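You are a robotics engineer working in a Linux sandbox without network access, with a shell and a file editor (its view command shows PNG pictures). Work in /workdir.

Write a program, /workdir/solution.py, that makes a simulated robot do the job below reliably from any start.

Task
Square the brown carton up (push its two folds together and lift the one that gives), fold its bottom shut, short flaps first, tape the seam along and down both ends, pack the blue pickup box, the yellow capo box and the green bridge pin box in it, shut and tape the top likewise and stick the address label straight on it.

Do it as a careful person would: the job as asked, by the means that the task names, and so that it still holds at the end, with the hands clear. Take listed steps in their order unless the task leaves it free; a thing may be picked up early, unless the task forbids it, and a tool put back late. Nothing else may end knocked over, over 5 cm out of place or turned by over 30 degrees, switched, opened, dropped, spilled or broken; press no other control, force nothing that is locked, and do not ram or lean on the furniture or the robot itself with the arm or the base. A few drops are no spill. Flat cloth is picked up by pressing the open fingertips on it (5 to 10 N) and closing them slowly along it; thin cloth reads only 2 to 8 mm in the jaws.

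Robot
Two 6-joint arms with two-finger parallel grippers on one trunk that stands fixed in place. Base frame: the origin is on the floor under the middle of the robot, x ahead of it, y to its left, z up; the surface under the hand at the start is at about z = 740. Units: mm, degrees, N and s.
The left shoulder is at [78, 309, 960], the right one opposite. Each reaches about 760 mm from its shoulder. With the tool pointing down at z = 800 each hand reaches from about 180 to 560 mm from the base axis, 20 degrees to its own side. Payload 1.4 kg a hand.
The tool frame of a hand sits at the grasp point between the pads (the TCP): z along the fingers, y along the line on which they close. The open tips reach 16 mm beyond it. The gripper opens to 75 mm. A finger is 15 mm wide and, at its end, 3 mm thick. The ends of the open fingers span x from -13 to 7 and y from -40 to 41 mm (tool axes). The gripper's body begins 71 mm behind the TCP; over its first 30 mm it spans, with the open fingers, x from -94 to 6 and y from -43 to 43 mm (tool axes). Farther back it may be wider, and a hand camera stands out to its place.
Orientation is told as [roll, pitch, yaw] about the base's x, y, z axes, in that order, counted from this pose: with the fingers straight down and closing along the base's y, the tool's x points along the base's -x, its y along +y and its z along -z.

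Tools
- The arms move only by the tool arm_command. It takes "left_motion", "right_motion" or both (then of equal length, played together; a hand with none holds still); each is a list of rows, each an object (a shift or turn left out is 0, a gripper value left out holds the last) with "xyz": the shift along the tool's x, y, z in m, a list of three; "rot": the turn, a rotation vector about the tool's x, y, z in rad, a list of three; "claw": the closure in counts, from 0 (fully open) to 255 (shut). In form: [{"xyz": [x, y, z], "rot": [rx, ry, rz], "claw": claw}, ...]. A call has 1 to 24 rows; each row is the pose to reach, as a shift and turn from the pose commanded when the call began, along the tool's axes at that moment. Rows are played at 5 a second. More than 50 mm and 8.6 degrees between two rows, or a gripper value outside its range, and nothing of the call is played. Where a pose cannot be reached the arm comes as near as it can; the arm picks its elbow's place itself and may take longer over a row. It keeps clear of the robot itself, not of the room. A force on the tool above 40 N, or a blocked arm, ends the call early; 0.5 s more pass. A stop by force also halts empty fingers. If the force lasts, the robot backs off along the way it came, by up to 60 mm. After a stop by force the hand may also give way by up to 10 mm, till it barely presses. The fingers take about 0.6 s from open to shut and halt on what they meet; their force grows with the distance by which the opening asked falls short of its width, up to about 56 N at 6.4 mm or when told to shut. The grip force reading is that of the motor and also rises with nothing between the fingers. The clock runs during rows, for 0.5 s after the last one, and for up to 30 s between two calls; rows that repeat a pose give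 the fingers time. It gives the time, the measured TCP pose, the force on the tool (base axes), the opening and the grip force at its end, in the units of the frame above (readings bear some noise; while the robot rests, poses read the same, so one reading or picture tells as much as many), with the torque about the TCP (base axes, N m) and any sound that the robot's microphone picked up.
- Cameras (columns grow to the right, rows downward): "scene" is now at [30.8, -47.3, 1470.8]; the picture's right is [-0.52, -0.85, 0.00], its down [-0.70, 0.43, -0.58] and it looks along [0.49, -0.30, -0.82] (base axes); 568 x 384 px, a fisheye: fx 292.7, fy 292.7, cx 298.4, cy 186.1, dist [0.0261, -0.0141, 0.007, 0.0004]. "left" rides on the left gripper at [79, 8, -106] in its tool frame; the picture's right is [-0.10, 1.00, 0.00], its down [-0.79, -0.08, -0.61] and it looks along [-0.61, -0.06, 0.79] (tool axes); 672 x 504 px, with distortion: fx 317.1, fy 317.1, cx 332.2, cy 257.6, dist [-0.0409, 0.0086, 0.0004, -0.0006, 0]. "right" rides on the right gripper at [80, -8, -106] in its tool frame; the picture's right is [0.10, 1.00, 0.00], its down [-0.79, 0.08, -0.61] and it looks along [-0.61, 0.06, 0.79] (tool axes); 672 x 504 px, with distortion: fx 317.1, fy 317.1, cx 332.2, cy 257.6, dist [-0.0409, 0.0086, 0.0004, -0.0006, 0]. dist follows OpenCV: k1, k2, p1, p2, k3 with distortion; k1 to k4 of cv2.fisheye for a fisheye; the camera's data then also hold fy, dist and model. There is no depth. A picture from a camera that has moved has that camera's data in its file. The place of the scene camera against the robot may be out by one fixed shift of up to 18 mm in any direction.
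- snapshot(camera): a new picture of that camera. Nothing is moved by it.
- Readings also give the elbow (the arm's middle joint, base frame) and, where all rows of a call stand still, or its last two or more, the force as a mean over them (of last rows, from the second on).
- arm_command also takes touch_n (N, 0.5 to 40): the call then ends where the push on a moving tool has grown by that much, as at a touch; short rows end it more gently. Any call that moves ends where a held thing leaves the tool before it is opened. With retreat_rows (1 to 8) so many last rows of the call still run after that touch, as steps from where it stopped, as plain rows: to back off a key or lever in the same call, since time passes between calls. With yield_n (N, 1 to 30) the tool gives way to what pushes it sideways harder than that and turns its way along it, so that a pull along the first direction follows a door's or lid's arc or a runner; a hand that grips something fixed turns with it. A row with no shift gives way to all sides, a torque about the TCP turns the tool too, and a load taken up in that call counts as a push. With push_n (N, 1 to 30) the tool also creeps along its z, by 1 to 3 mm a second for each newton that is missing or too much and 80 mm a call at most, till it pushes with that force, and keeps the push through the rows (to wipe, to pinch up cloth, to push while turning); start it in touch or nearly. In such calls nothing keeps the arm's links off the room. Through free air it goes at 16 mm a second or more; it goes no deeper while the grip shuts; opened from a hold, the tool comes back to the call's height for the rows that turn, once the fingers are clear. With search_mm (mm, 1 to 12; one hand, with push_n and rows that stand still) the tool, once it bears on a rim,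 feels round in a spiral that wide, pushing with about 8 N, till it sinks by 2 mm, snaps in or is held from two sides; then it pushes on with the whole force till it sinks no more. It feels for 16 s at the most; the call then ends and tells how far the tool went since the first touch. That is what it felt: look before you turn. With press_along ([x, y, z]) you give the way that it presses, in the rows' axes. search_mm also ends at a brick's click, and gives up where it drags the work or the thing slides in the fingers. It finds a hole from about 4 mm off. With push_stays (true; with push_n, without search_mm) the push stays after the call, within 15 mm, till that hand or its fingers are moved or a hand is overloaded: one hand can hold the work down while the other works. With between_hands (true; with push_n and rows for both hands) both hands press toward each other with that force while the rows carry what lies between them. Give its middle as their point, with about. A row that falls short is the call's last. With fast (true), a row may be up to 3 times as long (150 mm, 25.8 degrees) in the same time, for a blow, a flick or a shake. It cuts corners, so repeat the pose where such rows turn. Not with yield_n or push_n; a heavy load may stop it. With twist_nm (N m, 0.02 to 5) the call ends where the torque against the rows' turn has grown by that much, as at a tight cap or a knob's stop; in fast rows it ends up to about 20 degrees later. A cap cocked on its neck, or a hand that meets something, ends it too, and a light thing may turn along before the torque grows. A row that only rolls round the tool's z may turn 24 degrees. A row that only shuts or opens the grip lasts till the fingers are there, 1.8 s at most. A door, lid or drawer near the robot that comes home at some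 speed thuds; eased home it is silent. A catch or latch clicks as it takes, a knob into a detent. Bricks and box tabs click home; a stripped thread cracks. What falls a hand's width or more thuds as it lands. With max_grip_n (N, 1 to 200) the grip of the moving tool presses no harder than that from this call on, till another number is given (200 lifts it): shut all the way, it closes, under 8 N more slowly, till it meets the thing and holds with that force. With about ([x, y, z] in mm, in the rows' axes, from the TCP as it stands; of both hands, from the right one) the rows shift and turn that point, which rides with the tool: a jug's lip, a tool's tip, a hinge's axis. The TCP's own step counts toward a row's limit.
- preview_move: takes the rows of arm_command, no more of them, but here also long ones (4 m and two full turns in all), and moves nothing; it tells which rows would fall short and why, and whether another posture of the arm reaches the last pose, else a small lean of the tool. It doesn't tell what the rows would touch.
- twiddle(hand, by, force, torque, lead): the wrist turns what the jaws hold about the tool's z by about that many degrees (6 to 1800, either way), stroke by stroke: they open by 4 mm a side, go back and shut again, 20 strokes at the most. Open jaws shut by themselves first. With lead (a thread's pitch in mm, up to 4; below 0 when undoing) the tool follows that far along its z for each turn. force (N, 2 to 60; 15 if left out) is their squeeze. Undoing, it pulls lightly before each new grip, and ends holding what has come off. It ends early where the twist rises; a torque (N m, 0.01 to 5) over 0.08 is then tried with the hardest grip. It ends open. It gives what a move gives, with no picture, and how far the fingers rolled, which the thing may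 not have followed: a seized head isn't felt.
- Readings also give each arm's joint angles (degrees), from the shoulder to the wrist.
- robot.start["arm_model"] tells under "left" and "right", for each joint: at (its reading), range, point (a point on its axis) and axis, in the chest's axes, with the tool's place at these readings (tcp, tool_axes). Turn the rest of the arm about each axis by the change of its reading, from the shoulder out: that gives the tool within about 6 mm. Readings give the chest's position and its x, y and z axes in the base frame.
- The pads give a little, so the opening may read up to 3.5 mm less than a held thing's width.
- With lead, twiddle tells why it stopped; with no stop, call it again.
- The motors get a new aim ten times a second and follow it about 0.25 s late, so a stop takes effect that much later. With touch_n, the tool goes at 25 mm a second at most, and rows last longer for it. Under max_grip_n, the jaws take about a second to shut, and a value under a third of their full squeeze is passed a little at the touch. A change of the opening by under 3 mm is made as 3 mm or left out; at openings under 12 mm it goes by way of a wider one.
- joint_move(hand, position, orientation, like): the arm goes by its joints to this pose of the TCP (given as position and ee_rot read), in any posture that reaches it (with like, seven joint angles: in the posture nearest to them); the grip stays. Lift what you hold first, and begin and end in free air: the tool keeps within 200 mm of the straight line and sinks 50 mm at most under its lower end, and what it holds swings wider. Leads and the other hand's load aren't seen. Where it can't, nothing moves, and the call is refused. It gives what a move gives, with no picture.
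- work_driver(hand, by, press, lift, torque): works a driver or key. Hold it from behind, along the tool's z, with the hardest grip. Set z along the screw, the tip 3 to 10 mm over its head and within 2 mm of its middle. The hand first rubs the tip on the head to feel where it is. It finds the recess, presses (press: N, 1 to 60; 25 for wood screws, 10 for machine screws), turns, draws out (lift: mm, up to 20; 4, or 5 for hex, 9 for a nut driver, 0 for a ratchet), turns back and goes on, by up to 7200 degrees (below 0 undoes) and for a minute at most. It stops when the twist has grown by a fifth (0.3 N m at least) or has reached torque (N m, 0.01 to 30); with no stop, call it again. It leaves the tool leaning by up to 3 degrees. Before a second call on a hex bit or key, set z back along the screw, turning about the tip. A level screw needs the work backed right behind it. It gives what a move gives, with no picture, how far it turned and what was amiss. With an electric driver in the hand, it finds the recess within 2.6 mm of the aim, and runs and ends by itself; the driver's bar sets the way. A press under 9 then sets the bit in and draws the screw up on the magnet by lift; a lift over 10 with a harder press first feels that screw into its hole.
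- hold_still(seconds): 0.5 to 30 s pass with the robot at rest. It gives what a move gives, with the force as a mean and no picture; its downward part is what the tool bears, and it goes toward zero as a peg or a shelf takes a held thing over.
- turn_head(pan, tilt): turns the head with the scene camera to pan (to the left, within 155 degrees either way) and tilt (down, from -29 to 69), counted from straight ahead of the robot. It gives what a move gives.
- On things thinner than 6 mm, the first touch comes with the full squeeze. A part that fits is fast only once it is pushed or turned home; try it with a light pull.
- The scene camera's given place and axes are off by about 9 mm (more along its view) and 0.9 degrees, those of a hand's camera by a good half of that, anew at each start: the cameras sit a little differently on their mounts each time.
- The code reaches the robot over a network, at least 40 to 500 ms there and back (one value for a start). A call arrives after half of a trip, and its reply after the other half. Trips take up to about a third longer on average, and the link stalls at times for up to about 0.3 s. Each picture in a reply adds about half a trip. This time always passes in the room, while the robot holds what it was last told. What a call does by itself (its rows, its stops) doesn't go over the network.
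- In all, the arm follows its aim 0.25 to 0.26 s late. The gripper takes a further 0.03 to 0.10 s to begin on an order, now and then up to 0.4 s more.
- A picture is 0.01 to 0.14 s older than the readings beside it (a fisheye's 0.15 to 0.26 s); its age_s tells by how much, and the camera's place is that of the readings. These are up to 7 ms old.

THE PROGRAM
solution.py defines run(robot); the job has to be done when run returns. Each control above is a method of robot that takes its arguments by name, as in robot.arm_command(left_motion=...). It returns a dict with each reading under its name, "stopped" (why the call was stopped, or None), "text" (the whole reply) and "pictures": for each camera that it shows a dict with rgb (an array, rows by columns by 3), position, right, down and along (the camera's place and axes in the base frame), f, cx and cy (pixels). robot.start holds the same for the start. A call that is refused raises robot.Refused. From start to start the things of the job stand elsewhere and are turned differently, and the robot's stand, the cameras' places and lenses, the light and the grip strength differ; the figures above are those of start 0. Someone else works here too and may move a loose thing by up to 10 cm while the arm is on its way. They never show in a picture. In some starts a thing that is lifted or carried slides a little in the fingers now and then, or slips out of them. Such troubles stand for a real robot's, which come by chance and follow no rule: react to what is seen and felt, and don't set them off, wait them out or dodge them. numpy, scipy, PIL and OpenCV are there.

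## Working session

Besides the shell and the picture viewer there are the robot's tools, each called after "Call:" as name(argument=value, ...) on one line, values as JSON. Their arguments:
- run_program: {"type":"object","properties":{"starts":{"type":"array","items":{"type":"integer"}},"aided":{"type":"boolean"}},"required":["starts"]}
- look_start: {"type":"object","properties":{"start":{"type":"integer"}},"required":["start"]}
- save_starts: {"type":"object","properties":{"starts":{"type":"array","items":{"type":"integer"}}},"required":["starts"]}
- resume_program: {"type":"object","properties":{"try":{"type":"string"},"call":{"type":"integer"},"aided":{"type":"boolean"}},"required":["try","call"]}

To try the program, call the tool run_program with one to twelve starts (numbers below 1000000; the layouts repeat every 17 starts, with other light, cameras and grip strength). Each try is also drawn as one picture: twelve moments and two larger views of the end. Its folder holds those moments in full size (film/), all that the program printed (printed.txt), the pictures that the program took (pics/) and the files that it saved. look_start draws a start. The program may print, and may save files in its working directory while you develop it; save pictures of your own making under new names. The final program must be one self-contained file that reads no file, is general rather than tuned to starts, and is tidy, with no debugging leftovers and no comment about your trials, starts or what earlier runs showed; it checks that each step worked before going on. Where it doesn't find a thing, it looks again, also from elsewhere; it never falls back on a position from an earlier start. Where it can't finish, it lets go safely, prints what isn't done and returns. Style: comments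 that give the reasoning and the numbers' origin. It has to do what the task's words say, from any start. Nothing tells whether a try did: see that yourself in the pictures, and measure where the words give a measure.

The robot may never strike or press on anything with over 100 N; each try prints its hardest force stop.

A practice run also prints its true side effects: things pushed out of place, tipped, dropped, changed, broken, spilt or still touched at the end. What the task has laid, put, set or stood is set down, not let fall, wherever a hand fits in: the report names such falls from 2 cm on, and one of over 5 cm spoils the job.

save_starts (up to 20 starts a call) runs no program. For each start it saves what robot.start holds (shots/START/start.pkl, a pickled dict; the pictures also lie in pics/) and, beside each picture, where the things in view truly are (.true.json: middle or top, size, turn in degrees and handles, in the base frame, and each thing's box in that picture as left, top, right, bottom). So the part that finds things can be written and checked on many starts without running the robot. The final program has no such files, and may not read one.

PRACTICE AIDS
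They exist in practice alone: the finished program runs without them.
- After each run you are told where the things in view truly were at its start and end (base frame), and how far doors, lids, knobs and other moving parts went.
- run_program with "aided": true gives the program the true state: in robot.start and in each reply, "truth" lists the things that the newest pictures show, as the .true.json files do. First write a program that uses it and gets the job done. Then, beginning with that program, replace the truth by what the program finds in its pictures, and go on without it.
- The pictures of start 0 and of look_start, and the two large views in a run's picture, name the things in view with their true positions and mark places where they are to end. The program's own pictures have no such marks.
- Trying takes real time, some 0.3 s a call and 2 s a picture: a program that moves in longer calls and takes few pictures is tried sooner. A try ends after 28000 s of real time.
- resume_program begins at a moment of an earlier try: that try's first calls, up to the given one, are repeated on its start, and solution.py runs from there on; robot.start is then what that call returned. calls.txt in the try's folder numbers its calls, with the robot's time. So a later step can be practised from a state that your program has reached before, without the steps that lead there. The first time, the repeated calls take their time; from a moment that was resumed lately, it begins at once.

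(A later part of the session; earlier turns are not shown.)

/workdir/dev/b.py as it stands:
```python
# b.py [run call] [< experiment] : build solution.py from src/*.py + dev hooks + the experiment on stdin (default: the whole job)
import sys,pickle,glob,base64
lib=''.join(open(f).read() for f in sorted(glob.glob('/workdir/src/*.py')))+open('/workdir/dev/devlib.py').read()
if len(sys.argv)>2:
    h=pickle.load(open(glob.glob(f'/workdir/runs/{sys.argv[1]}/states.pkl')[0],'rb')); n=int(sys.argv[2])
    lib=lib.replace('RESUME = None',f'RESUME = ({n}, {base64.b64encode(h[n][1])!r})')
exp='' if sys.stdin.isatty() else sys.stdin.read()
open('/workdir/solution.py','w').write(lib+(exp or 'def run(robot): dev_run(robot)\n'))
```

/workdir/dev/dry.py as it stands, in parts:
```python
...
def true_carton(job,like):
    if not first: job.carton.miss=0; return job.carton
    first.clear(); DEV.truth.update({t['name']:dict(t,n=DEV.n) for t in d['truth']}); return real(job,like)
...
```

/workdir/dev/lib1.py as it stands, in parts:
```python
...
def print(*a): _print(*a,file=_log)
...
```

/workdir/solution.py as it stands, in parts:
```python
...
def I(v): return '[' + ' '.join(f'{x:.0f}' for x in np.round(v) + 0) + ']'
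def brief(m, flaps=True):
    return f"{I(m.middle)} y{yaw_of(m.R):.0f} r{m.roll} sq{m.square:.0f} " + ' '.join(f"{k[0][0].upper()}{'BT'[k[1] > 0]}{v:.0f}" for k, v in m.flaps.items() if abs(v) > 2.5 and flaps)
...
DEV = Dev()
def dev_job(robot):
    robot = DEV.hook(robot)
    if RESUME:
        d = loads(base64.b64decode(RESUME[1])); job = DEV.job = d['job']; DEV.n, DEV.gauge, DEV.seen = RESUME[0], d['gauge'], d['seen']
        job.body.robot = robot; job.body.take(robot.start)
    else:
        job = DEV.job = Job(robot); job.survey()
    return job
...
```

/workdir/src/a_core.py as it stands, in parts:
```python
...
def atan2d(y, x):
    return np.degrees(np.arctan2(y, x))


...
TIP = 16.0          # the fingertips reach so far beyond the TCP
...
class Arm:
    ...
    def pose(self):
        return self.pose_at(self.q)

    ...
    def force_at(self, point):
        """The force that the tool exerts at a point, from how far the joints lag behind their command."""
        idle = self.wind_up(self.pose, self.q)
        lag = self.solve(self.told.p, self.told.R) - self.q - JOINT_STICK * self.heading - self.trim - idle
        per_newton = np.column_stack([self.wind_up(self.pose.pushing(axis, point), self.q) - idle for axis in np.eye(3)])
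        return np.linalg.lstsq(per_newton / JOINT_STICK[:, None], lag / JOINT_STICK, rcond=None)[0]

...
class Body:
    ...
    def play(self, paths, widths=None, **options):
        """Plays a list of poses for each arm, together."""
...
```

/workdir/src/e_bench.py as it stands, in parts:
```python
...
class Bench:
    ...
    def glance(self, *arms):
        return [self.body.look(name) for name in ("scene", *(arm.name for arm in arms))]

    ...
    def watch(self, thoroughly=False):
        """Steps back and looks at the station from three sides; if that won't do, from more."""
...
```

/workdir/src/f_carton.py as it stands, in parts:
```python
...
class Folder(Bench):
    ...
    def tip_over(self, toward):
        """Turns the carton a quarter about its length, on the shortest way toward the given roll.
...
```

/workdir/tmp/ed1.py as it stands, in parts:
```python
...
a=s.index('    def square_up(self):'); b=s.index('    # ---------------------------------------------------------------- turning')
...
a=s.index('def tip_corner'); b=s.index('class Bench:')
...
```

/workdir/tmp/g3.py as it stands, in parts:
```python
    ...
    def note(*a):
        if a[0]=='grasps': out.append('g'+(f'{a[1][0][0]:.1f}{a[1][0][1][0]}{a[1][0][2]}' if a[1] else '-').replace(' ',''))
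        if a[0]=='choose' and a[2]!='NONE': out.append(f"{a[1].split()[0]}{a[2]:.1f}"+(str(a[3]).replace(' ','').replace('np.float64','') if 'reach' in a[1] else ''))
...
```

```bash
cd /workdir && sed -n 1,374p src/a_core.py
```

```text
import collections
import contextlib
import functools
import itertools
import pickle  #dev
import re

import cv2
import numpy as np
from scipy.optimize import least_squares
from scipy.spatial.distance import cdist
from scipy.spatial.transform import Rotation

X, Y, Z = np.eye(3)
NONE = np.zeros(3)
TABLE = 740.0


class Trouble(Exception):
    """A step did not come off, and going on would do harm."""


class Unreachable(Trouble):
    """No posture of the arm can do a step from where the things are."""


# ---------------------------------------------------------------- geometry

def unit(v):
    return np.asarray(v, float) / np.linalg.norm(v)


def cosd(a):
    return np.cos(np.radians(a))


def sind(a):
    return np.sin(np.radians(a))


def atan2d(y, x):
    return np.degrees(np.arctan2(y, x))


def wrap(a, period=360):
    return (a + period / 2) % period - period / 2


def rot_x(a):
    c, s = cosd(a), sind(a)
    return np.array([[1, 0, 0], [0, c, -s], [0, s, c]])


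def rot_y(a):
    c, s = cosd(a), sind(a)
    return np.array([[c, 0, s], [0, 1, 0], [-s, 0, c]])


def rot_z(a):
    c, s = cosd(a), sind(a)
    return np.array([[c, -s, 0], [s, c, 0], [0, 0, 1]])


def turn(vector):
    """The rotation about a vector by its length in degrees."""
    return cv2.Rodrigues(np.radians(np.asarray(vector, float)))[0]


def turn_of(R):
    return np.degrees(Rotation.from_matrix(R).as_rotvec())


def rpy(roll, pitch, yaw):
    """Tool axes for the robot's roll, pitch and yaw (all 0: fingers down)."""
    return rot_z(yaw) @ rot_y(pitch) @ rot_x(roll) @ np.diag([-1.0, 1.0, -1.0])


def axes(z, x):
    """Axes with this z, and with x as near the given one as can be."""
    z = unit(z)
    x = unit(x - z * (z @ x))
    return np.column_stack([x, np.cross(z, x), z])


def cross_matrix(v):
    return np.cross(np.eye(3), v[..., None, :])


# -------------------------------------------------------------------- arms

# Lengths in mm, from robot.start["arm_model"] and matched to the pose readings.
UPPER_ARM, FOREARM, WRIST_LINK = 264.0, np.array([245.0, 0, 60]), 74.0
WRIST_TO_TCP = np.array([44.0, 0, 166.3])           # in tool axes
TOOL_IN_WRIST = np.array([[0, 0, 1.0], [0, 1, 0], [-1, 0, 0]])
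JOINT_LOW = np.array([-148, -88, 20, -88, 2, -118.0])      # the elbow is straight at 14 degrees, and hard to steer there
JOINT_HIGH = np.array([173, 118, 175, 88, 178, 118.0])
STRETCH = 515.5     # from the shoulder to the wrist, with the elbow at 20 degrees
# The joints are springs (N m/rad: torque read over lag) with dry friction, which leaves
# each of them short of its aim by this many degrees.
JOINT_SPRING = np.array([80, 80, 80, 10, 10, 10.0])
JOINT_STICK = np.array([0.2, 0.62, 0.56, 0.42, 0.48, 0.36])
MOST_LEAD = 96.0    # an arm that stays about 113 mm short of its command counts as blocked; friction adds 10
TIP = 16.0          # the fingertips reach so far beyond the TCP
OPEN = 75.0


class Pose:
    """A place of the tool, with what it is to exert there: a force (N) and a moment (N m)."""

    def __init__(self, p, R, force=NONE, moment=NONE):
        self.p, self.R = np.array(p, float), R
        self.force, self.moment = np.array(force, float), np.array(moment, float)

    def shifted(self, by):
        return Pose(self.p + by, self.R, self.force, self.moment)

    def pushing(self, force, at=None):
        """The same place with one more force, which acts at the given point."""
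        lever = NONE if at is None else (at - self.p) / 1000
        return Pose(self.p, self.R, self.force + force, self.moment + np.cross(lever, force))

    def toward(self, other, t):
        R = self.R @ turn(t * turn_of(self.R.T @ other.R))
        return Pose(self.p + t * (other.p - self.p), R, self.force + t * (other.force - self.force),
                    self.moment + t * (other.moment - self.moment))

    def apart(self, other):
        return np.linalg.norm(other.p - self.p), np.linalg.norm(turn_of(self.R.T @ other.R))


def tip_at(point, R):
    return Pose(point - TIP * R[:, 2], R)


class Arm:
    """One arm: its geometry, its errors as calibrated, and what it was last told."""

    def __init__(self, name):
        self.name, self.side = name, 1 if name == "right" else -1
        self.base = np.array([60.0, -300 * self.side, 960])
        self.offset, self.shift = np.zeros(6), np.zeros(3)      # true = read + these
        self.camera = None                  # the hand camera's place and axes in the tool frame
        self.q = self.width = None          # joints and opening as read
        self.told = None                    # the commanded pose, from which the rows count
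        self.goal = None                    # where the tool is meant to be, truly
        self.heading, self.trim = np.zeros(6), np.zeros(6)
        self.load = None                    # balls (x, y, z, radius) round what the hand carries
        self.weight, self.weight_at = 0.0, NONE     # its weight (N), and where that acts, in the tool frame

    def chain(self, q):
        """Points on the six joint axes, the axes, and the tool's pose, for ideal joints."""
        R = rot_z(self.side * q[0])
        points, along = [self.base, self.base + 20 * R[:, 0]], [self.side * Z, R[:, 1]]
        for angle, link in ((q[1], UPPER_ARM * Z), (q[2] - 90, FOREARM), (q[3], WRIST_LINK * X)):
            R = R @ rot_y(angle)
            points.append(points[-1] + R @ link)
            along.append(R[:, 1])
        along[-1] = -self.side * R[:, 2]
        R = R @ rot_z(-self.side * (q[4] - 90))
        points.append(points[-1])
        along.append(self.side * R[:, 0])
        R = R @ rot_x(self.side * q[5]) @ TOOL_IN_WRIST
        return np.array(points), np.array(along), Pose(points[-1] + R @ WRIST_TO_TCP, R)

    def solve(self, p, R):
        """Ideal joints for a pose, elbow up. For each 4 mm that it is out of reach, the elbow is a degree past its limit."""
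        wrist = p - R @ WRIST_TO_TCP - self.base
        yaw = atan2d(wrist[1], wrist[0])
        M = rot_z(-yaw) @ R @ TOOL_IN_WRIST.T
        swing, dip = np.degrees(np.arcsin(np.clip(M[1, 0], -1, 1))), atan2d(-M[2, 0], M[0, 0])
        M = rot_z(-swing) @ rot_y(-dip) @ M
        out = np.hypot(wrist[0], wrist[1]) - 20 - WRIST_LINK * cosd(dip)
        up = wrist[2] + WRIST_LINK * sind(dip)
        span, rise = np.clip(np.hypot(out, up), 20, STRETCH), atan2d(up, out)
        shoulder = 90 - rise - np.degrees(np.arccos((UPPER_ARM ** 2 + span ** 2 - FOREARM @ FOREARM) / (2 * UPPER_ARM * span)))
        forearm = atan2d(FOREARM[2], FOREARM[0]) - atan2d(span * sind(rise) - UPPER_ARM * cosd(shoulder),
                                                          span * cosd(rise) - UPPER_ARM * sind(shoulder))
        return np.array([self.side * yaw, shoulder, forearm - shoulder + 90 - (np.hypot(out, up) - span) / 4, dip - forearm,
                         90 - self.side * swing, self.side * atan2d(M[2, 1], M[1, 1])])

    def pose_at(self, q):
        """The tool's true pose where the joints read q."""
        return self.chain(q + self.offset)[2].shifted(self.shift)

    def joints_for(self, pose):
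        """What the joints read when the tool is truly at this pose."""
        return self.solve(pose.p - self.shift, pose.R) - self.offset

    @property
    def pose(self):
        return self.pose_at(self.q)

    def jacobian(self, q):
        points, along, tool = self.chain(q)
        return np.hstack([np.cross(along, (tool.p - points) / 1000), along]).T

    def wind_up(self, pose, q):
        """How far the joints must be told beyond q for their springs to bear the load and exert the pose's push."""
        if self.weight:
            pose = pose.pushing(self.weight * Z, pose.p + pose.R @ self.weight_at)
        if not (pose.force.any() or pose.moment.any()):
            return np.zeros(6)
        jacobian = self.jacobian(q)
        wound = jacobian.T @ np.r_[pose.force, pose.moment] / JOINT_SPRING
        return np.degrees(wound) * min(1, MOST_LEAD / (1e-9 + 1000 * np.linalg.norm(jacobian[:3] @ wound)))

    def lead(self, pose):
        """How many millimetres the command for a pose lies beyond it."""
        q = self.joints_for(pose)
        return self.pose_at(q + self.wind_up(pose, q)).apart(pose)[0]

    def force_at(self, point):
        """The force that the tool exerts at a point, from how far the joints lag behind their command."""
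        idle = self.wind_up(self.pose, self.q)
        lag = self.solve(self.told.p, self.told.R) - self.q - JOINT_STICK * self.heading - self.trim - idle
        per_newton = np.column_stack([self.wind_up(self.pose.pushing(axis, point), self.q) - idle for axis in np.eye(3)])
        return np.linalg.lstsq(per_newton / JOINT_STICK[:, None], lag / JOINT_STICK, rcond=None)[0]

    def room(self, pose):
        """Degrees left to the nearest joint limit, at the pose and at the command for it; or millimetres to full stretch."""
        q = self.joints_for(pose)
        both = np.array([q, q + self.wind_up(pose, q)])
        reach = STRETCH * (1 - cosd((max(both[:, 2].min(), JOINT_LOW[2]) - 14) / 2) / cosd(3))
        return min((both - JOINT_LOW).min(), (JOINT_HIGH - both).min(), reach)

    def command_for(self, pose):
        """The pose to command so that the tool comes to this one, with its load and friction."""
        q = self.joints_for(pose)
        step = q - self.joints_for(self.goal)
        self.heading = np.clip(self.heading + step / 0.15, -1, 1)
        self.goal = pose
        q = q + self.wind_up(pose, q) + JOINT_STICK * self.heading + self.trim
        return self.chain(np.clip(q, JOINT_LOW + 0.3, JOINT_HIGH - 0.3))[2]

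    def line(self, poses, speed, spin=35.0):
        """Rows from the present goal straight through the poses, at so many mm and degrees a second."""
        rows, last = [], self.goal
        for pose in poses:
            mm, degrees = last.apart(pose)
            newtons = np.linalg.norm(pose.force - last.force)
            n = int(np.ceil(max(5 * mm / speed, 5 * degrees / spin, newtons / 2.5, 1e-6)))
            rows += [last.toward(pose, (i + 1) / n) for i in range(n)]
            last = pose
        return rows

    def swing(self, first, last, pace=1.0):
        """Rows from one pose to another with all joints turning evenly; at full pace, they are 38 mm and 7 degrees long."""
        a, b = self.joints_for(first), self.joints_for(last)
        probe = [self.pose_at(a + (b - a) * t) for t in np.linspace(0, 1, 9)]
        gaps = np.array([p.apart(q) for p, q in zip(probe, probe[1:])]).max(0)
        n = int(np.ceil(8 * max(gaps[0] / 38, gaps[1] / 7, 1e-6) / pace))
        rows = []
        for t in np.arange(1, n + 1) / n:
            at, load = self.pose_at(a + (b - a) * t), first.toward(last, t)
            rows.append(Pose(at.p, at.R, load.force, load.moment))
        return rows


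def claw(width):
    return int(np.clip(round(255 * (1 - width / OPEN)), 0, 255))


class Body:
    """The robot, moved in true poses."""

    def __init__(self, robot):
        self.robot = robot
        self.left, self.right = self.arms = Arm("left"), Arm("right")
        self.head = (NONE, np.eye(3))       # the scene camera's error, in its own axes
        self.greys = {}                     # each camera's colour cast and brightness
        self.heard = []
        self.take(robot.start)
        self.start_afresh()
        self.adrift = False                 # whether the commanded poses are known only roughly

    def take(self, reply):
        self.reply = reply
        for arm in self.arms:
            read = Pose(reply[arm.name + "_position"], rpy(*reply[arm.name + "_ee_rot"]))
            arm.q, arm.width = arm.solve(read.p, read.R), reply[arm.name + "_grip_width"]
        for line in reply["text"].splitlines():
            if line.startswith("heard: "):
                self.heard += line[7:].split(", ")

    def start_afresh(self):
        """At the start and after any stop, both arms count their rows from where they are read."""
        self.adrift = True
        for arm in self.arms:
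            arm.told, arm.goal = arm.chain(arm.q)[2], arm.pose
            arm.heading, arm.trim = np.zeros(6), np.zeros(6)

    def pin_down(self):
        """Makes the commanded poses certain again by giving them outright; for hands in free air."""
        for arm in self.arms if self.adrift else ():
            position, angles = self.reply[arm.name + "_position"], self.reply[arm.name + "_ee_rot"]
            self.take(self.robot.joint_move(hand=arm.name, position=list(position), orientation=list(angles),
                                            like=list(self.reply[arm.name + "_joint angles"])))
            DEV.note('pinned', arm.name, arm.told.p - position, arm.chain(arm.q)[2].p - position)  #dev
            arm.told, arm.goal = Pose(position, rpy(*angles)), arm.pose
        self.adrift = False

    def play(self, paths, widths=None, **options):
        """Plays a list of poses for each arm, together."""
        for arm, path in paths.items():
            if min(arm.room(pose) for pose in path) < -2:
                DEV.note('dry', 'unreachable', [(i, len(path), p.p, arm.joints_for(p).round()) for i, p in enumerate(path) if arm.room(p) < -2][::3])  #dev
                raise Unreachable(f"the {arm.name} arm cannot reach")
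        aims = [{arm: arm.command_for(path[min(i, len(path) - 1)]) for arm, path in paths.items()}
                for i in range(max(map(len, paths.values())))]
        while aims:
            aims = self.send(aims, widths or {}, options)

    def send(self, aims, widths, options):
        """Makes one call toward the aims, which are poses to command, and returns those that are left."""
        rows = [{arm: arm.told for arm in aims[0]}]
        while aims and len(rows) <= 24:
            mm, degrees = np.max([rows[-1][arm].apart(aim) for arm, aim in aims[0].items()], 0)
            parts = int(max(mm / 48, degrees / 8.3)) + 1        # a row may be 50 mm and 8.6 degrees
            rows.append({arm: rows[-1][arm].toward(aim, 1 / parts) for arm, aim in aims[0].items()})
            aims = aims[parts == 1:]
        motions = {arm.name + "_motion": [{"xyz": (start.R.T @ (row[arm].p - start.p) / 1000).tolist(),
                                           "rot": np.radians(turn_of(start.R.T @ row[arm].R)).tolist(),
                                           **({"claw": claw(widths[arm])} if arm in widths else {})} for row in rows[1:]]
                   for arm, start in rows[0].items()}
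        self.take(self.robot.arm_command(**motions, **options))
        stopped = self.reply["stopped"]
        short = {hand: (int(row), float(mm), float(degrees)) for hand, row, mm, degrees in re.findall(
            r"(\w+) hand out of reach.*?\(row (\d+):.*?short by ([\d.]+) mm and ([\d.]+)", self.reply["text"])}
        last = min((row for row, *_ in short.values()), default=len(rows) - 1)     # a row that falls short ends the call
        for arm, pose in rows[last].items():
            before, (_, *lacking) = rows[last - 1][arm], short.get(arm.name, (0, 0, 0))
            arm.told = pose.toward(before, min(1, max(lacking / np.maximum(pose.apart(before), 1))))
        DEV.moved(self, rows[0])  #dev
        if stopped and "left the tool" in stopped and all(arm.load is None for arm in rows[0]):
            # A flap has slid from between the fingers, which does no harm.
            wanted, self.adrift = {arm: arm.told for arm in self.arms}, True
            for arm in self.arms:
                arm.told = arm.chain(arm.q)[2]
            return [wanted] + [{**wanted, **aim} for aim in aims]
        if stopped or short:
            told = [arm.told for arm in self.arms]
            self.start_afresh()
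            if not stopped:
                self.left.told, self.right.told = told
            raise Trouble(stopped or "an arm fell short")
        return aims

    def move(self, goals, speed=150.0, spin=35.0, widths=None, **options):
        """Moves arms in straight lines, each to a pose or through a list of them."""
        paths = {arm: arm.line(goal if isinstance(goal, list) else [goal], speed, spin)
                 for arm, goal in goals.items()}
        self.play(paths, widths, **options)

    def settle(self, *arms, within=1.2):
        """Takes out what the joints still lack of their goals; for tools that touch nothing."""
        for attempt in range(5):
            off = [arm for arm in arms if max(np.array(arm.pose.apart(arm.goal)) * [1, 2]) > within]
            if not off:
                break
            for arm in off if attempt else ():      # the first time, they may only be late
                error = arm.joints_for(arm.goal) - arm.q
                worth = abs(error) > 0.08
                # A joint that overshot has to cross its whole friction band first.
                arm.trim += worth * error * np.where(error * arm.heading > 0, 1.0, 0.4)
                arm.heading = np.where(worth, np.sign(error), arm.heading)
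            self.play({arm: [arm.goal] * 2 for arm in off})

    def grip(self, widths, **options):
        self.play({arm: [arm.goal] * 4 for arm in widths}, widths, **options)

    def look(self, camera):
        picture = self.robot.snapshot(camera=camera)
        DEV.looked(self, camera, picture)  #dev
        return View(picture["pictures"][camera], self, camera)
```

```bash
cd /workdir && cat > tmp/exp_tip.py <<'EOF'
def run(robot):
    job = dev_job(robot)
    job.tip_over(90)
    job.glance()
    m = DEV.true_carton(job.expected); DEV.note('true', brief(m))
EOF
python3 dev/b.py 107_start78 374 < tmp/exp_tip.py
```

```text
(no output)
```

Call:
resume_program(try="runs/107_start78", call=374, aided=true)

```text
start 78: the program ran to its end; ended at 673 s after 16 calls; force stops 0; side effects: none; picture: runs/108_start78/film.png
truly, at the start (base frame, mm): brown carton middle [533.0, -157.0, 742.0], turned -113.0 degrees; blue pickup box middle [406.0, 76.0, 758.0], turned -62.0 degrees; brown carton inside top [492.0, -140.0, 818.0], turned -113.0 degrees; yellow capo box middle [536.0, 53.0, 754.0], turned 124.0 degrees; green bridge pin box middle [639.0, 44.0, 753.0], turned 71.0 degrees; address label middle [728.0, 29.0, 815.0], turned -95.0 degrees; knurled brass nut middle [406.0, 300.0, 756.0], turned -90.0 degrees; brown carton back bottom flap middle [393.0, -261.0, 751.0], turned to 0.0 degrees (shut 90.0, open 0.0); brown carton front bottom flap middle [451.0, -123.0, 742.0], turned to 0.0 degrees (shut 90.0, open 0.0); chrome dome knob middle [460.0, 310.0, 749.0], turned -90.0 degrees; knurled brass nut middle [406.0, 250.0, 756.0], turned -90.0 degrees; brown carton left bottom flap middle [469.0, -92.0, 748.0], turned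 to 0.0 degrees (shut 90.0, open 0.0); nut rail middle [406.0, 250.0, 747.0], turned -90.0 degrees; chrome dome knob middle [460.0, 250.0, 749.0], turned -90.0 degrees; new potentiometer middle [513.0, 317.0, 758.0], turned -90.0 degrees; knurled brass nut middle [406.0, 200.0, 756.0], turned -90.0 degrees
truly, at the end (base frame, mm): brown carton middle [440.0, -218.0, 895.0], turned -65.0 degrees; blue pickup box middle [406.0, 76.0, 758.0], turned -62.0 degrees; yellow capo box middle [536.0, 53.0, 754.0], turned 124.0 degrees; green bridge pin box middle [639.0, 44.0, 753.0], turned 71.0 degrees; address label middle [728.0, 29.0, 815.0], turned -95.0 degrees; brown carton left wall middle [395.0, -118.0, 818.0], turned to 88.4 degrees (shut 90.0, open 0.0); brown carton right wall middle [488.0, -321.0, 819.0], turned to 88.4 degrees (shut 90.0, open 0.0); brown carton right top flap middle [410.0, -357.0, 819.0], turned to -0.0 degrees (shut 90.0, open 0.0); brown carton left top flap middle [318.0, -153.0, 818.0], turned to 0.0 degrees (shut 90.0, open 0.0); brown carton left bottom flap middle [453.0, -133.0, 820.0], turned to 89.9 degrees (shut 90.0, open 0.0); brown carton right bottom flap middle [514.0, -267.0, 818.0], turned to 89.9 degrees (shut 90.0, open 0.0); brown carton front top flap middle [360.0, -255.0, 895.0], turned to 1.0 degrees (shut 90.0, open 0.0); brown carton front bottom flap middle [486.0, -197.0, 857.0], turned to 90.2 degrees (shut 90.0, open 0.0); brown carton back bottom flap middle [488.0, -201.0, 780.0], turned to 90.1 degrees (shut 90.0, open 0.0); brown carton back wall middle [442.0, -221.0, 742.0], turned to 91.6 degrees (shut 90.0, open 0.0); brown carton back top flap middle [361.0, -258.0, 742.0], turned to 0.5 degrees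 (shut 90.0, open 0.0)
truly, parts that move: brown carton back bottom flap turns from 90 (shut) to 0 (open) degrees: 0 at the start, -14.6 to 90.4 on the way, 90.1 at the end; brown carton front bottom flap turns from 90 (shut) to 0 (open) degrees: 0 at the start, -4 to 90.4 on the way, 90.2 at the end; brown carton left bottom flap turns from 90 (shut) to 0 (open) degrees: 0 at the start, 0 to 165.6 on the way, 89.9 at the end; brown carton left wall turns from 90 (shut) to 0 (open) degrees: 2 at the start, 2 to 135 on the way, 88.4 at the end; brown carton back wall turns from 90 (shut) to 0 (open) degrees: 178 at the start, 45 to 178 on the way, 91.6 at the end; brown carton back top flap turns from 90 (shut) to 0 (open) degrees: 0 at the start, 0 to 3.5 on the way, 0.5 at the end; brown carton front top flap turns from 90 (shut) to 0 (open) degrees: 0 at the start, -3.7 to 5.1 on the way, 1 at the end; brown carton left top flap turns from 90 (shut) to 0 (open) degrees: 0 at the start, 0 to 0 on the way, 0 at the end
```

```bash
cd /workdir && grep -E "^38[0-9] " runs/108_start78/trace.txt | cut -c1-260; echo; grep -E "^3(7[4-9]|8[0-2]) " runs/106_start50/trace.txt | cut -c1-260; echo;  grep -E "^(39[89]|40[0-6]) " runs/104_start36/trace.txt | cut -c1-260; echo; grep -E "^3(79|8[0-7]) " runs/106_start62/trace.txt | cut -c1-260; ls runs/108_start78/film; sed -n '374,392p' runs/108_start78/calls.txt | tr '\n' ';'
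```

```text
380 l tip [345 -118 854] err [-2 1 -4] 0d want [0 0 0] F [-2 3 2] read [0 -1 -1] w0 lag6 | r tip [504 -330 854] err [-1 -1 2] 0d want [0 0 0] F [0 0 0] read [1 -2 0] w0 lag2 |
381 l tip [345 -118 854] err [-2 1 -4] 0d want [0 0 0] F [-2 3 2] read [0 -2 -1] w0 lag6 | r tip [504 -330 854] err [-1 -1 2] 0d want [0 0 0] F [0 0 0] read [2 -1 0] w0 lag1 |
382 l tip [345 -118 854] err [-3 2 -5] 1d want [0 0 0] F [0 0 0] read [0 1 -1] w0 lag14 | r tip [504 -330 854] err [0 1 2] 0d want [0 0 0] F [0 0 0] read [-2 1 0] w0 lag6 |
383 l tip [345 -118 854] err [2 -1 4] 1d want [0 0 0] F [1 -1 -1] read [0 0 -1] w0 lag14 | r tip [504 -330 854] err [1 -1 -1] 0d want [0 0 0] F [0 0 0] read [-1 1 0] w0 lag5 |
384 l tip [345 -118 854] err [0 -2 3] 0d want [0 0 0] F [1 -1 -1] read [-1 -1 1] w0 lag6 | r tip [504 -330 854] err [-3 2 -6] 1d want [0 0 0] F [0 -1 1] read [2 -1 0] w0 lag7 |
385 l tip [345 -118 854] err [2 0 1] 0d want [0 0 0] F [0 0 0] read [0 0 1] w0 lag7 | r tip [504 -330 854] err [-1 0 -1] 0d want [0 0 0] F [0 0 0] read [0 0 0] w0 lag10 |
386 l tip [356 -132 854] err [1 1 1] 0d want [0 0 0] F [1 -2 -1] read [0 1 1] w0 lag4 | r tip [494 -316 854] err [1 0 -2] 0d want [0 0 0] F [0 0 0] read [2 -2 0] w0 lag6 |
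387 l tip [384 -119 880] err [-17 -10 58] 3d want [0 0 0] F [3 -5 0] read [-3 3 0] w0 lag20 | r tip [473 -332 880] err [-5 1 41] 4d want [0 0 0] F [-2 2 3] read [3 -4 0] w0 lag26 |
388 l tip [384 -119 880] err [1 1 2] 0d want [0 0 0] F [1 -2 -2] read [1 0 0] w0 lag9 | r tip [473 -332 880] err [1 0 -1] 0d want [0 0 0] F [-1 0 0] read [-2 1 0] w0 lag6 |
389 l tip [378 -104 883] err [1 0 0] 0d want [0 0 0] F [1 -1 -1] read [2 0 -1] w0 lag5 | r tip [479 -348 883] err [-1 0 1] 0d want [0 0 0] F [0 0 0] read [-2 2 -1] w0 lag4 |

374 l tip [308 -148 853] err [-1 1 -2] 0d want [0 0 0] F [-1 3 2] read [0 0 0] w0 lag1 | r tip [458 -364 853] err [-1 0 1] 0d want [0 0 0] F [0 0 0] read [-1 1 0] w0 lag4 |
375 l tip [308 -148 853] err [-2 1 -2] 0d want [0 0 0] F [-1 3 2] read [1 0 0] w0 lag1 |
376 l tip [308 -148 853] err [-1 0 -1] 0d want [0 0 0] F [0 0 0] read [-1 0 -1] w0 lag6 |
377 l tip [318 -162 853] err [0 0 0] 0d want [0 0 0] F [0 -1 -1] read [-2 2 0] w0 lag3 | r tip [449 -350 853] err [0 0 -3] 0d want [0 0 0] F [0 0 1] read [2 -2 -1] w0 lag6 |
378 l tip [363 -123 880] err [-10 -27 74] 6d want [0 0 0] F [0 -1 -1] read [-1 2 0] w0 lag4 | r tip [446 -337 880] err [-25 15 51] 8d want [0 0 0] F [0 0 2] read [1 -2 0] w0 lag4 |
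379 l tip [363 -123 880] err [1 -2 1] 1d want [0 0 0] F [0 0 -1] read [0 1 1] w0 lag10 | r tip [446 -337 880] err [-4 4 -3] 1d want [0 0 0] F [0 -1 2] read [-1 1 1] w0 lag5 |
380 l tip [357 -107 883] err [0 0 -1] 0d want [0 0 0] F [0 0 0] read [2 -2 -1] w0 lag5 | r tip [452 -353 883] err [-1 -1 1] 0d want [0 0 0] F [0 0 0] read [-1 2 0] w0 lag4 |
381 l tip [292 116 1073] err [-1 -1 2] 0d want [0 0 0] F [0 1 1] read [0 -1 -1] w0 lag4 |
382 r tip [294 -353 1037] err [-1 3 1] 0d want [0 0 0] F [-1 -1 1] read [0 -2 1] w0 lag3 |

398 l tip [308 -150 854] err [-2 0 -2] 0d want [0 0 0] F [0 1 1] read [-1 1 0] w0 lag4 | r tip [459 -368 854] err [1 1 -2] 0d want [0 0 0] F [0 0 1] read [-2 1 0] w0 lag1 |
399 l tip [308 -150 854] err [-2 0 -2] 0d want [0 0 0] F [0 1 1] read [-1 1 0] w0 lag4 | r tip [459 -368 854] err [1 1 -2] 0d want [0 0 0] F [0 0 1] read [-2 2 0] w0 lag1 |
400 l tip [308 -150 854] err [1 0 0] 0d want [0 0 0] F [0 0 0] read [1 0 -1] w0 lag8 | r tip [459 -368 854] err [0 0 2] 0d want [0 0 0] F [0 0 -1] read [-1 0 0] w0 lag7 |
401 r tip [459 -368 854] err [0 0 0] 0d want [0 0 0] F [0 0 0] read [2 0 0] w0 lag4 |
402 l tip [318 -164 854] err [1 0 0] 0d want [0 0 0] F [0 0 0] read [-2 2 0] w0 lag3 | r tip [449 -354 854] err [-1 0 -2] 1d want [0 0 0] F [0 0 0] read [2 -1 0] w0 lag6 |
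403 l tip [362 -122 879] err [-9 -27 68] 5d want [0 0 0] F [0 0 0] read [-3 1 0] w0 lag3 | r tip [446 -337 879] err [-27 14 49] 8d want [0 0 0] F [0 0 2] read [1 -2 0] w0 lag3 |
404 l tip [362 -122 879] err [2 -1 0] 1d want [0 0 0] F [0 0 0] read [1 0 0] w0 lag9 | r tip [446 -337 879] err [-2 4 -3] 1d want [0 0 0] F [-1 -1 2] read [-1 0 0] w0 lag5 |
405 l tip [356 -106 882] err [2 -1 -1] 0d want [0 0 0] F [0 0 0] read [2 -1 -1] w0 lag6 | r tip [452 -353 882] err [-2 0 0] 0d want [0 0 0] F [0 0 0] read [-2 2 0] w0 lag3 |
406 l tip [292 116 1073] err [-1 3 -1] 0d want [0 0 0] F [0 -3 -1] read [0 -1 -1] w0 lag7 |

379 l tip [305 -149 854] err [-1 0 -1] 0d want [0 0 0] F [0 0 0] read [0 0 -1] w0 lag2 | r tip [454 -366 854] err [0 0 0] 0d want [0 0 0] F [0 0 0] read [-2 1 0] w0 lag3 |
380 l tip [305 -149 854] err [-1 0 -1] 0d want [0 0 0] F [0 0 1] read [1 0 0] w0 lag2 |
381 l tip [305 -149 854] err [0 0 0] 0d want [0 0 0] F [0 0 0] read [1 -1 1] w0 lag5 |
382 l tip [315 -163 854] err [0 0 2] 1d want [0 0 0] F [0 0 0] read [0 1 0] w0 lag4 | r tip [445 -352 854] err [-1 0 -3] 0d want [0 0 0] F [0 0 0] read [2 -1 0] w0 lag7 |
383 l tip [363 -123 880] err [-11 -28 74] 6d want [0 0 0] F [0 0 0] read [0 -1 0] w0 lag4 | r tip [446 -337 880] err [-27 14 49] 8d want [0 0 0] F [0 0 1] read [0 -1 0] w0 lag3 |
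384 l tip [363 -123 880] err [1 -2 2] 1d want [0 0 0] F [-1 1 0] read [0 0 2] w0 lag10 | r tip [446 -337 880] err [-13 22 20] 7d want [0 0 0] F [3 -1 -7] read [-4 2 9] w0 lag34 |
385 l tip [357 -107 883] err [1 -2 -1] 0d want [0 0 0] F [-1 2 1] read [1 -2 0] w0 lag6 | r tip [452 -353 883] err [-1 14 21] 5d want [0 0 0] F [2 0 -7] read [-2 1 7] w0 lag27 |
386 l tip [292 116 1073] err [0 -1 0] 0d want [0 0 0] F [0 2 2] read [0 0 0] w0 lag6 |
387 r tip [294 -353 1037] err [0 2 1] 1d want [0 0 0] F [0 0 0] read [0 -1 0] w0 lag4 |
00_0s.png
01_22s.png
02_43s.png
03_107s.png
04_143s.png
05_181s.png
06_229s.png
07_293s.png
08_362s.png
09_505s.png
10_621s.png
11_673s.png
374 648.3 s snapshot;375 651.6 s arm_command;376 654.8 s arm_command;377 654.9 s snapshot;378 655.0 s snapshot;379 655.2 s snapshot;380 656.4 s arm_command;381 657.4 s arm_command;382 658.4 s arm_command;383 659.5 s arm_command;384 660.5 s arm_command;385 661.5 s arm_command;386 662.7 s arm_command;387 668.2 s arm_command;388 671.3 s arm_command;389 672.5 s arm_command;390 672.6 s snapshot;
```

```bash
cd /workdir && cat > tmp/exp_tip.py <<'EOF'
def run(robot):
    job = dev_job(robot); body = job.body; play = body.play
    def report(tag):
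        job.glance()
        m = DEV.true_carton(job.expected)
        if m is None: return DEV.note(tag, 'none')
        def tip(a):
            p = a.pose; return I((p.p + TIP * p.R[:, 2] - m.middle) @ m.R)
        DEV.note('TT', tag, I(m.middle), 'roll', round(atan2d(m.R[2, 1], m.R[2, 2]) % 360), 'tiltx', round(np.degrees(m.R[2, 0])), 'low', round(m.lowest - 740), *[tip(a) for a in body.arms], *[I(a.force_at(a.pose.p + TIP * a.pose.R[:, 2])) for a in body.arms])
    def chunked(paths, widths=None, **o):
        n = max(map(len, paths.values()))
        if n != 36 or len(paths) != 2: return play(paths, widths, **o)
        for i in range(0, n, 3):
            play({a: p[i:i + 3] for a, p in paths.items()}, widths, **o); report(i + 3)
    body.play = chunked
    job.tip_over(90)
    job.carton, job.expected = job.expected, job.carton
    job.watch()
    job.tip_over(90)
EOF
python3 dev/b.py 107_start78 374 < tmp/exp_tip.py
```

```text
(no output)
```

Call:
resume_program(try="runs/107_start78", call=374, aided=true)

```text
start 78: the program crashed; ended at 655 s after 3 calls; force stops 0; side effects: none; picture: runs/109_start78/film.png
truly, at the start (base frame, mm): brown carton middle [533.0, -157.0, 742.0], turned -113.0 degrees; blue pickup box middle [406.0, 76.0, 758.0], turned -62.0 degrees; brown carton inside top [492.0, -140.0, 818.0], turned -113.0 degrees; yellow capo box middle [536.0, 53.0, 754.0], turned 124.0 degrees; green bridge pin box middle [639.0, 44.0, 753.0], turned 71.0 degrees; address label middle [728.0, 29.0, 815.0], turned -95.0 degrees; knurled brass nut middle [406.0, 300.0, 756.0], turned -90.0 degrees; brown carton back bottom flap middle [393.0, -261.0, 751.0], turned to 0.0 degrees (shut 90.0, open 0.0); brown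 carton front bottom flap middle [451.0, -123.0, 742.0], turned to 0.0 degrees (shut 90.0, open 0.0); chrome dome knob middle [460.0, 310.0, 749.0], turned -90.0 degrees; knurled brass nut middle [406.0, 250.0, 756.0], turned -90.0 degrees; brown carton left bottom flap middle [469.0, -92.0, 748.0], turned to 0.0 degrees (shut 90.0, open 0.0); nut rail middle [406.0, 250.0, 747.0], turned -90.0 degrees; chrome dome knob middle [460.0, 250.0, 749.0], turned -90.0 degrees; new potentiometer middle [513.0, 317.0, 758.0], turned -90.0 degrees; knurled brass nut middle [406.0, 200.0, 756.0], turned -90.0 degrees
truly, at the end (base frame, mm): brown carton middle [410.0, -233.0, 866.0], turned -53.0 degrees; blue pickup box middle [406.0, 76.0, 758.0], turned -62.0 degrees; brown carton inside top [471.0, -186.0, 911.0], turned -53.0 degrees; yellow capo box middle [536.0, 53.0, 754.0], turned 124.0 degrees; green bridge pin box middle [639.0, 44.0, 753.0], turned 71.0 degrees; address label middle [728.0, 29.0, 815.0], turned -95.0 degrees; brown carton left wall middle [405.0, -99.0, 866.0], turned to 88.4 degrees (shut 90.0, open 0.0); brown carton right wall middle [540.0, -277.0, 866.0], turned to 88.4 degrees (shut 90.0, open 0.0); brown carton left top flap middle [405.0, -99.0, 782.0], turned to -0.0 degrees (shut 90.0, open 0.0); brown carton right bottom flap middle [518.0, -246.0, 913.0], turned to 90.0 degrees (shut 90.0, open 0.0); brown carton right top flap middle [540.0, -277.0, 782.0], turned to -0.0 degrees (shut 90.0, open 0.0); brown carton left bottom flap middle [427.0, -130.0, 912.0], turned to 91.8 degrees (shut 90.0, open 0.0); brown carton front bottom flap middle [440.0, -210.0, 917.0], turned to 90.3 degrees (shut 90.0, open 0.0); brown carton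 front top flap middle [411.0, -232.0, 778.0], turned to 1.1 degrees (shut 90.0, open 0.0); brown carton back bottom flap middle [504.0, -166.0, 917.0], turned to 90.2 degrees (shut 90.0, open 0.0); brown carton back wall middle [535.0, -143.0, 866.0], turned to 91.6 degrees (shut 90.0, open 0.0)
truly, parts that move: brown carton back bottom flap turns from 90 (shut) to 0 (open) degrees: 0 at the start, 0 to 90.2 on the way, 90.2 at the end; brown carton front bottom flap turns from 90 (shut) to 0 (open) degrees: 0 at the start, 0 to 90.3 on the way, 90.3 at the end; brown carton left bottom flap turns from 90 (shut) to 0 (open) degrees: 0 at the start, 0 to 91.8 on the way, 91.8 at the end; brown carton right bottom flap turns from 90 (shut) to 0 (open) degrees: 90 at the start, 90 to 90 on the way, 90 at the end; brown carton front top flap turns from 90 (shut) to 0 (open) degrees: 1.1 at the start, 1.1 to 1.1 on the way, 1.1 at the end; brown carton right wall turns from 90 (shut) to 0 (open) degrees: 88.4 at the start, 88.4 to 88.4 on the way, 88.4 at the end; brown carton left wall turns from 90 (shut) to 0 (open) degrees: 88.4 at the start, 88.4 to 88.4 on the way, 88.4 at the end; brown carton left top flap turns from 90 (shut) to 0 (open) degrees: -0 at the start, -0 to -0 on the way, -0 at the end
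Traceback (most recent call last):
  File "solution.py", line 3157, in run
    job.tip_over(90)
    ~~~~~~~~~~~~^^^^
  File "solution.py", line 1971, in tip_over
    self.approach(lambda: {arm: press(arm, self.carton, 15, *how) for arm, how in hows.items()}, dict.fromkeys(hows, 0))
    ~~~~~~~~~~~~~^^^^^^^^^^^^^^^^^^^^^^^^^^^^^^^^^^^^^^^^^^^^^^^^^^^^^^^^^^^^^^^^^^^^^^^^^^^^^^^^^^^^^^^^^^^^^^^^^^^^^^^
  File "solution.py", line 1520, in approach
    (recheck or self.recheck_carton)(self.glance(*poses()))
                                     ~~~~~~~~~~~^^^^^^^^^^
  File "solution.py", line 1562, in glance
    return [self.body.look(name) for name in ("scene", *(arm.name for arm in arms))]
            ~~~~~~~~~~~~~~^^^^^^
  File "solution.py", line 373, in look
    DEV.looked(self, camera, picture)  #dev
    ~~~~~~~~~~^^^^^^^^^^^^^^^^^^^^^^^
  File "solution.py", line 3021, in looked
    pickle.dump(dict(n=s.n, cam=cam, pic=d, truth=r.get('truth'), state=s.pack(s.job)), open(f'q{s.n:04d}.pkl', 'wb'))
                                                                        ~~~~~~^^^^^^^
  File "solution.py", line 3010, in pack
    try: return dumps(dict(job=job, gauge=s.gauge, seen=s.seen))
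                ~~~~~^^^^^^^^^^^^^^^^^^^^^^^^^^^^^^^^^^^^^^^^^^^
  File "solution.py", line 3088, in dumps
    f = io.BytesIO(); P(f).dump(o); return f.getvalue()
                      ~~~~~~~~~^^^
AttributeError: Can't get local object 'run.<locals>.chunked'
```

```bash
cd /workdir && grep -E "TT|choose|TROUBLE|watch" runs/109_start78/log.txt
```

```text
choose turn the carton 0.93 [50, 15, 0] 
choose turn the carton 1.0 [40, -50, 0] 
```

```bash
cd /workdir && sed -i 's/body = job.body; play = body.play/body = job.body; play = Body.play/; s/def chunked(paths/def chunked(b, paths/; s/return play(paths/return play(b, paths/; s/            play({a/            play(b, {a/; s/body.play = chunked/Body.play = chunked/' tmp/exp_tip.py && python3 dev/b.py 107_start78 374 < tmp/exp_tip.py
```

```text
(no output)
```

Call:
resume_program(try="runs/107_start78", call=374, aided=true)

```text
start 78: the program ran to its end; ended at 721 s after 79 calls; force stops 0; side effects: none; picture: runs/110_start78/film.png
truly, at the start (base frame, mm): brown carton middle [533.0, -157.0, 742.0], turned -113.0 degrees; blue pickup box middle [406.0, 76.0, 758.0], turned -62.0 degrees; brown carton inside top [492.0, -140.0, 818.0], turned -113.0 degrees; yellow capo box middle [536.0, 53.0, 754.0], turned 124.0 degrees; green bridge pin box middle [639.0, 44.0, 753.0], turned 71.0 degrees; address label middle [728.0, 29.0, 815.0], turned -95.0 degrees; knurled brass nut middle [406.0, 300.0, 756.0], turned -90.0 degrees; brown carton back bottom flap middle [393.0, -261.0, 751.0], turned to 0.0 degrees (shut 90.0, open 0.0); brown carton front bottom flap middle [451.0, -123.0, 742.0], turned to 0.0 degrees (shut 90.0, open 0.0); chrome dome knob middle [460.0,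 310.0, 749.0], turned -90.0 degrees; knurled brass nut middle [406.0, 250.0, 756.0], turned -90.0 degrees; brown carton left bottom flap middle [469.0, -92.0, 748.0], turned to 0.0 degrees (shut 90.0, open 0.0); nut rail middle [406.0, 250.0, 747.0], turned -90.0 degrees; chrome dome knob middle [460.0, 250.0, 749.0], turned -90.0 degrees; new potentiometer middle [513.0, 317.0, 758.0], turned -90.0 degrees; knurled brass nut middle [406.0, 200.0, 756.0], turned -90.0 degrees
truly, at the end (base frame, mm): brown carton middle [603.0, -188.0, 792.0], turned -80.0 degrees; blue pickup box middle [406.0, 76.0, 758.0], turned -62.0 degrees; yellow capo box middle [536.0, 53.0, 754.0], turned 124.0 degrees; address label middle [728.0, 29.0, 815.0], turned -95.0 degrees; brown carton left top flap middle [509.0, -92.0, 877.0], turned to 0.2 degrees (shut 90.0, open 0.0); brown carton right top flap middle [546.0, -312.0, 877.0], turned to 1.4 degrees (shut 90.0, open 0.0); brown carton left wall middle [509.0, -92.0, 792.0], turned to 88.4 degrees (shut 90.0, open 0.0); brown carton right wall middle [546.0, -313.0, 792.0], turned to 88.4 degrees (shut 90.0, open 0.0); brown carton back top flap middle [452.0, -217.0, 881.0], turned to 0.6 degrees (shut 90.0, open 0.0); brown carton back wall middle [452.0, -217.0, 793.0], turned to 91.6 degrees (shut 90.0, open 0.0); brown carton left bottom flap middle [516.0, -130.0, 746.0], turned to 89.9 degrees (shut 90.0, open 0.0); brown carton right bottom flap middle [539.0, -275.0, 746.0], turned to 89.9 degrees (shut 90.0, open 0.0); brown carton back bottom flap middle [490.0, -211.0, 742.0], turned to 89.9 degrees (shut 90.0, open 0.0); brown carton front top flap middle [602.0, -188.0, 881.0], turned to 0.8 degrees (shut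 90.0, open 0.0); brown carton front bottom flap middle [565.0, -194.0, 742.0], turned to 90.2 degrees (shut 90.0, open 0.0); red tape gun middle [509.0, -574.0, 769.0], turned 28.0 degrees
truly, parts that move: brown carton back bottom flap turns from 90 (shut) to 0 (open) degrees: 0 at the start, 0 to 90.2 on the way, 89.9 at the end; brown carton front bottom flap turns from 90 (shut) to 0 (open) degrees: 0 at the start, 0 to 90.3 on the way, 90.2 at the end; brown carton left bottom flap turns from 90 (shut) to 0 (open) degrees: 0 at the start, 0 to 91.8 on the way, 89.9 at the end; brown carton right bottom flap turns from 90 (shut) to 0 (open) degrees: 90 at the start, 89.9 to 90 on the way, 89.9 at the end; brown carton front top flap turns from 90 (shut) to 0 (open) degrees: 1.1 at the start, 0.8 to 1.1 on the way, 0.8 at the end; brown carton right wall turns from 90 (shut) to 0 (open) degrees: 88.4 at the start, 88.4 to 88.4 on the way, 88.4 at the end; brown carton left wall turns from 90 (shut) to 0 (open) degrees: 88.4 at the start, 88.4 to 88.4 on the way, 88.4 at the end; brown carton left top flap turns from 90 (shut) to 0 (open) degrees: -0 at the start, -0 to 0.2 on the way, 0.2 at the end
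```

```bash
cd /workdir && grep -E "TT|choose|TROUBLE|watch" runs/110_start78/log.txt
```

```text
choose turn the carton 0.93 [50, 15, 0] 
choose turn the carton 1.0 [40, -50, 0] 
TT 3 [473 -190 866] roll 270 tiltx 0 low 1 [-116 9 -60] [112 15 -58] [3 -4 -2] [-2 1 1]
TT 6 [473 -190 866] roll 270 tiltx 0 low 1 [-115 8 -60] [111 18 -57] [5 -7 -3] [-3 3 1]
TT 9 [469 -195 880] roll 258 tiltx 0 low 1 [-115 6 -61] [111 16 -59] [3 -4 0] [-3 3 1]
TT 12 [464 -198 891] roll 245 tiltx -2 low 1 [-115 5 -61] [111 15 -61] [3 -4 -1] [-3 4 1]
TT 15 [455 -203 889] roll 227 tiltx -2 low 1 [-115 3 -63] [111 15 -64] [3 -4 0] [-3 4 1]
TT 18 [434 -214 871] roll 195 tiltx -5 low 14 [-115 5 -68] [111 17 -70] [3 -4 0] [-2 3 2]
TT 21 [397 -234 863] roll 156 tiltx -8 low 16 [-115 9 -73] [111 22 -75] [3 -4 -1] [-3 3 2]
TT 24 [420 -222 856] roll 176 tiltx -7 low 21 [-115 9 -72] [111 20 -75] [3 -5 -1] [-3 4 1]
TT 27 [425 -222 836] roll 174 tiltx -4 low 5 [-115 9 -72] [111 20 -74] [3 -5 -1] [-2 4 1]
TT 30 [440 -220 819] roll 180 tiltx 0 low 0 [-115 11 -71] [112 19 -70] [2 -4 0] [-1 4 -1]
TT 33 [441 -220 819] roll 180 tiltx 0 low 0 [-116 10 -67] [113 18 -63] [2 -4 -2] [-1 2 -1]
TT 36 [441 -220 819] roll 180 tiltx 0 low 0 [-116 9 -63] [115 19 -60] [1 -1 -1] [0 0 0]
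   416 watch [440 -220 820] y-64 r180 sq89 FB90 RB90 BB90 BT-3 LB90 | err [0 1 1] [0 0 0] sq1 
choose turn the carton 1.0 [40, 15, 0] 
choose turn the carton 1.0 [40, -30, 0] 
TT 3 [441 -220 818] roll 180 tiltx 0 low 0 [-113 49 -2] [113 52 8] [1 -3 -1] [-1 2 1]
TT 6 [441 -220 819] roll 180 tiltx 0 low 0 [-113 50 -2] [113 52 7] [3 -5 -1] [-2 4 1]
TT 9 [439 -220 827] roll 172 tiltx -1 low 0 [-113 47 -3] [113 53 6] [2 -5 -1] [-2 4 2]
TT 12 [439 -220 837] roll 161 tiltx -3 low 0 [-112 50 -3] [113 54 6] [2 -4 0] [-1 4 2]
TT 15 [440 -219 842] roll 149 tiltx -5 low 0 [-113 50 -3] [112 56 5] [2 -4 0] [-1 4 1]
TT 18 [442 -218 845] roll 142 tiltx -7 low 0 [-113 50 -3] [112 57 5] [2 -5 -1] [-1 4 2]
TT 21 [446 -217 844] roll 138 tiltx -6 low 0 [-113 50 -3] [112 58 5] [1 -4 0] [-1 4 1]
TT 24 [452 -216 841] roll 136 tiltx -5 low 0 [-112 50 -3] [112 57 5] [1 -5 -1] [0 5 0]
TT 27 [462 -215 833] roll 138 tiltx 0 low 0 [-112 50 -2] [113 49 10] [1 -5 -1] [0 4 0]
TT 30 [487 -211 829] roll 130 tiltx 0 low 0 [-111 47 32] [114 47 35] [1 -5 0] [0 4 -1]
TT 33 [489 -211 829] roll 129 tiltx 0 low 0 [-112 46 36] [115 46 38] [1 -3 -1] [0 3 -2]
TT 36 [501 -208 821] roll 116 tiltx 0 low -1 [-114 47 47] [117 48 58] [0 -1 -2] [0 0 -1]
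```

```bash
cd /workdir && cat > tmp/turnstat.py <<'EOF'
import glob,re,sys
for d in sorted(sum((glob.glob(f'runs/{p}_start*') for p in sys.argv[1:]),[])):
    L=open(d+'/log.txt').read().split('\n== ')
    o=[]
    for s in L:
        if re.match(r'\d+ turn the carton',s):
            g=re.search(r'dry spot \S+ \[(\S+) (\S+) \S+\] y(\S+)',s); w=re.search(r'watch \[(\S+) (\S+) \S+\] y(\S+) r(\d+)',s)
            if 'TROUBLE' in s: o.append('T:'+re.search(r'TROUBLE (.{0,18})',s)[1])
            elif g and w: o.append(f"r{w[4]} d({int(w[1])-int(g[1])},{int(w[2])-int(g[2])}) y{w[3]}")
    print(d[5:],*o,sep=' | ')
EOF
python3 tmp/turnstat.py 104 105 106 107
```

```text
104_start35 | r180 d(6,-1) y-73 | r90 d(-9,1) y-82
104_start36 | r90 d(-74,-56) y-99
104_start38 | r180 d(-6,-6) y-66 | r90 d(-11,1) y-82
104_start41 | T:no way to turn the | T:no way to turn the | T:no way to turn the | T:no way to turn the | T:no way to turn the | T:no way to turn the | T:no way to turn the
104_start43 | r180 d(-8,-6) y-75 | r90 d(-1,1) y-88
104_start44 | r180 d(-3,2) y-64 | r90 d(10,5) y-82
104_start46 | r180 d(2,-3) y-70 | r90 d(4,1) y-83
104_start47 | r180 d(47,19) y-65 | r90 d(-7,1) y-82
105_start51 | r180 d(5,-1) y-73 | r90 d(50,4) y-90
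105_start54 | r180 d(7,0) y-74 | r90 d(-12,0) y-83
105_start56 | r180 d(-5,-7) y-64 | T:stopped in row 12 
105_start57 | r180 d(6,-1) y-73 | r90 d(-10,-2) y-81
105_start58 | r180 d(-4,-6) y-63 | r90 d(-7,-1) y-81
105_start60 | r180 d(-8,-5) y-72 | r90 d(0,3) y-87
105_start61 | r180 d(-1,-4) y-65 | r90 d(63,14) y-80
105_start64 | T:no way to turn the | r180 d(4,0) y-67 | r90 d(-7,1) y-81
106_start48 | r270 d(33,22) y-60 | r180 d(-6,-4) y-70 | r90 d(-2,1) y-79
106_start49 | r180 d(5,0) y-71 | r90 d(-7,1) y-81
106_start50 | r180 d(-92,-58) y-68 | r90 d(-10,0) y-84
106_start52 | r180 d(0,-1) y-73 | r90 d(-12,0) y-81
106_start53 | r180 d(23,6) y-71 | r90 d(-7,1) y-83
106_start59 | r180 d(3,-1) y-77 | r90 d(-13,-2) y-81
106_start62 | r180 d(-56,-36) y-59 | r90 d(4,1) y-82
106_start77 | r180 d(-1,-1) y-78 | r90 d(-2,1) y-87
107_start55 | r180 d(9,-2) y-75 | r90 d(-13,0) y-83
107_start63 | r180 d(-6,-5) y-64 | r90 d(55,8) y-81
107_start66 | r180 d(2,-1) y-67 | r90 d(15,1) y-83
107_start68 | r180 d(11,-2) y-75 | r90 d(-11,0) y-83
107_start69 | r180 d(4,-1) y-74 | r90 d(-13,0) y-81
107_start75 | T:no way to turn the | T:no way to turn the | r180 d(-5,-6) y-68 | r90 d(24,4) y-81
107_start78 | r90 d(-87,-18) y-57
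107_start81 | r180 d(2,2) y-71 | r90 d(-13,-2) y-81
```

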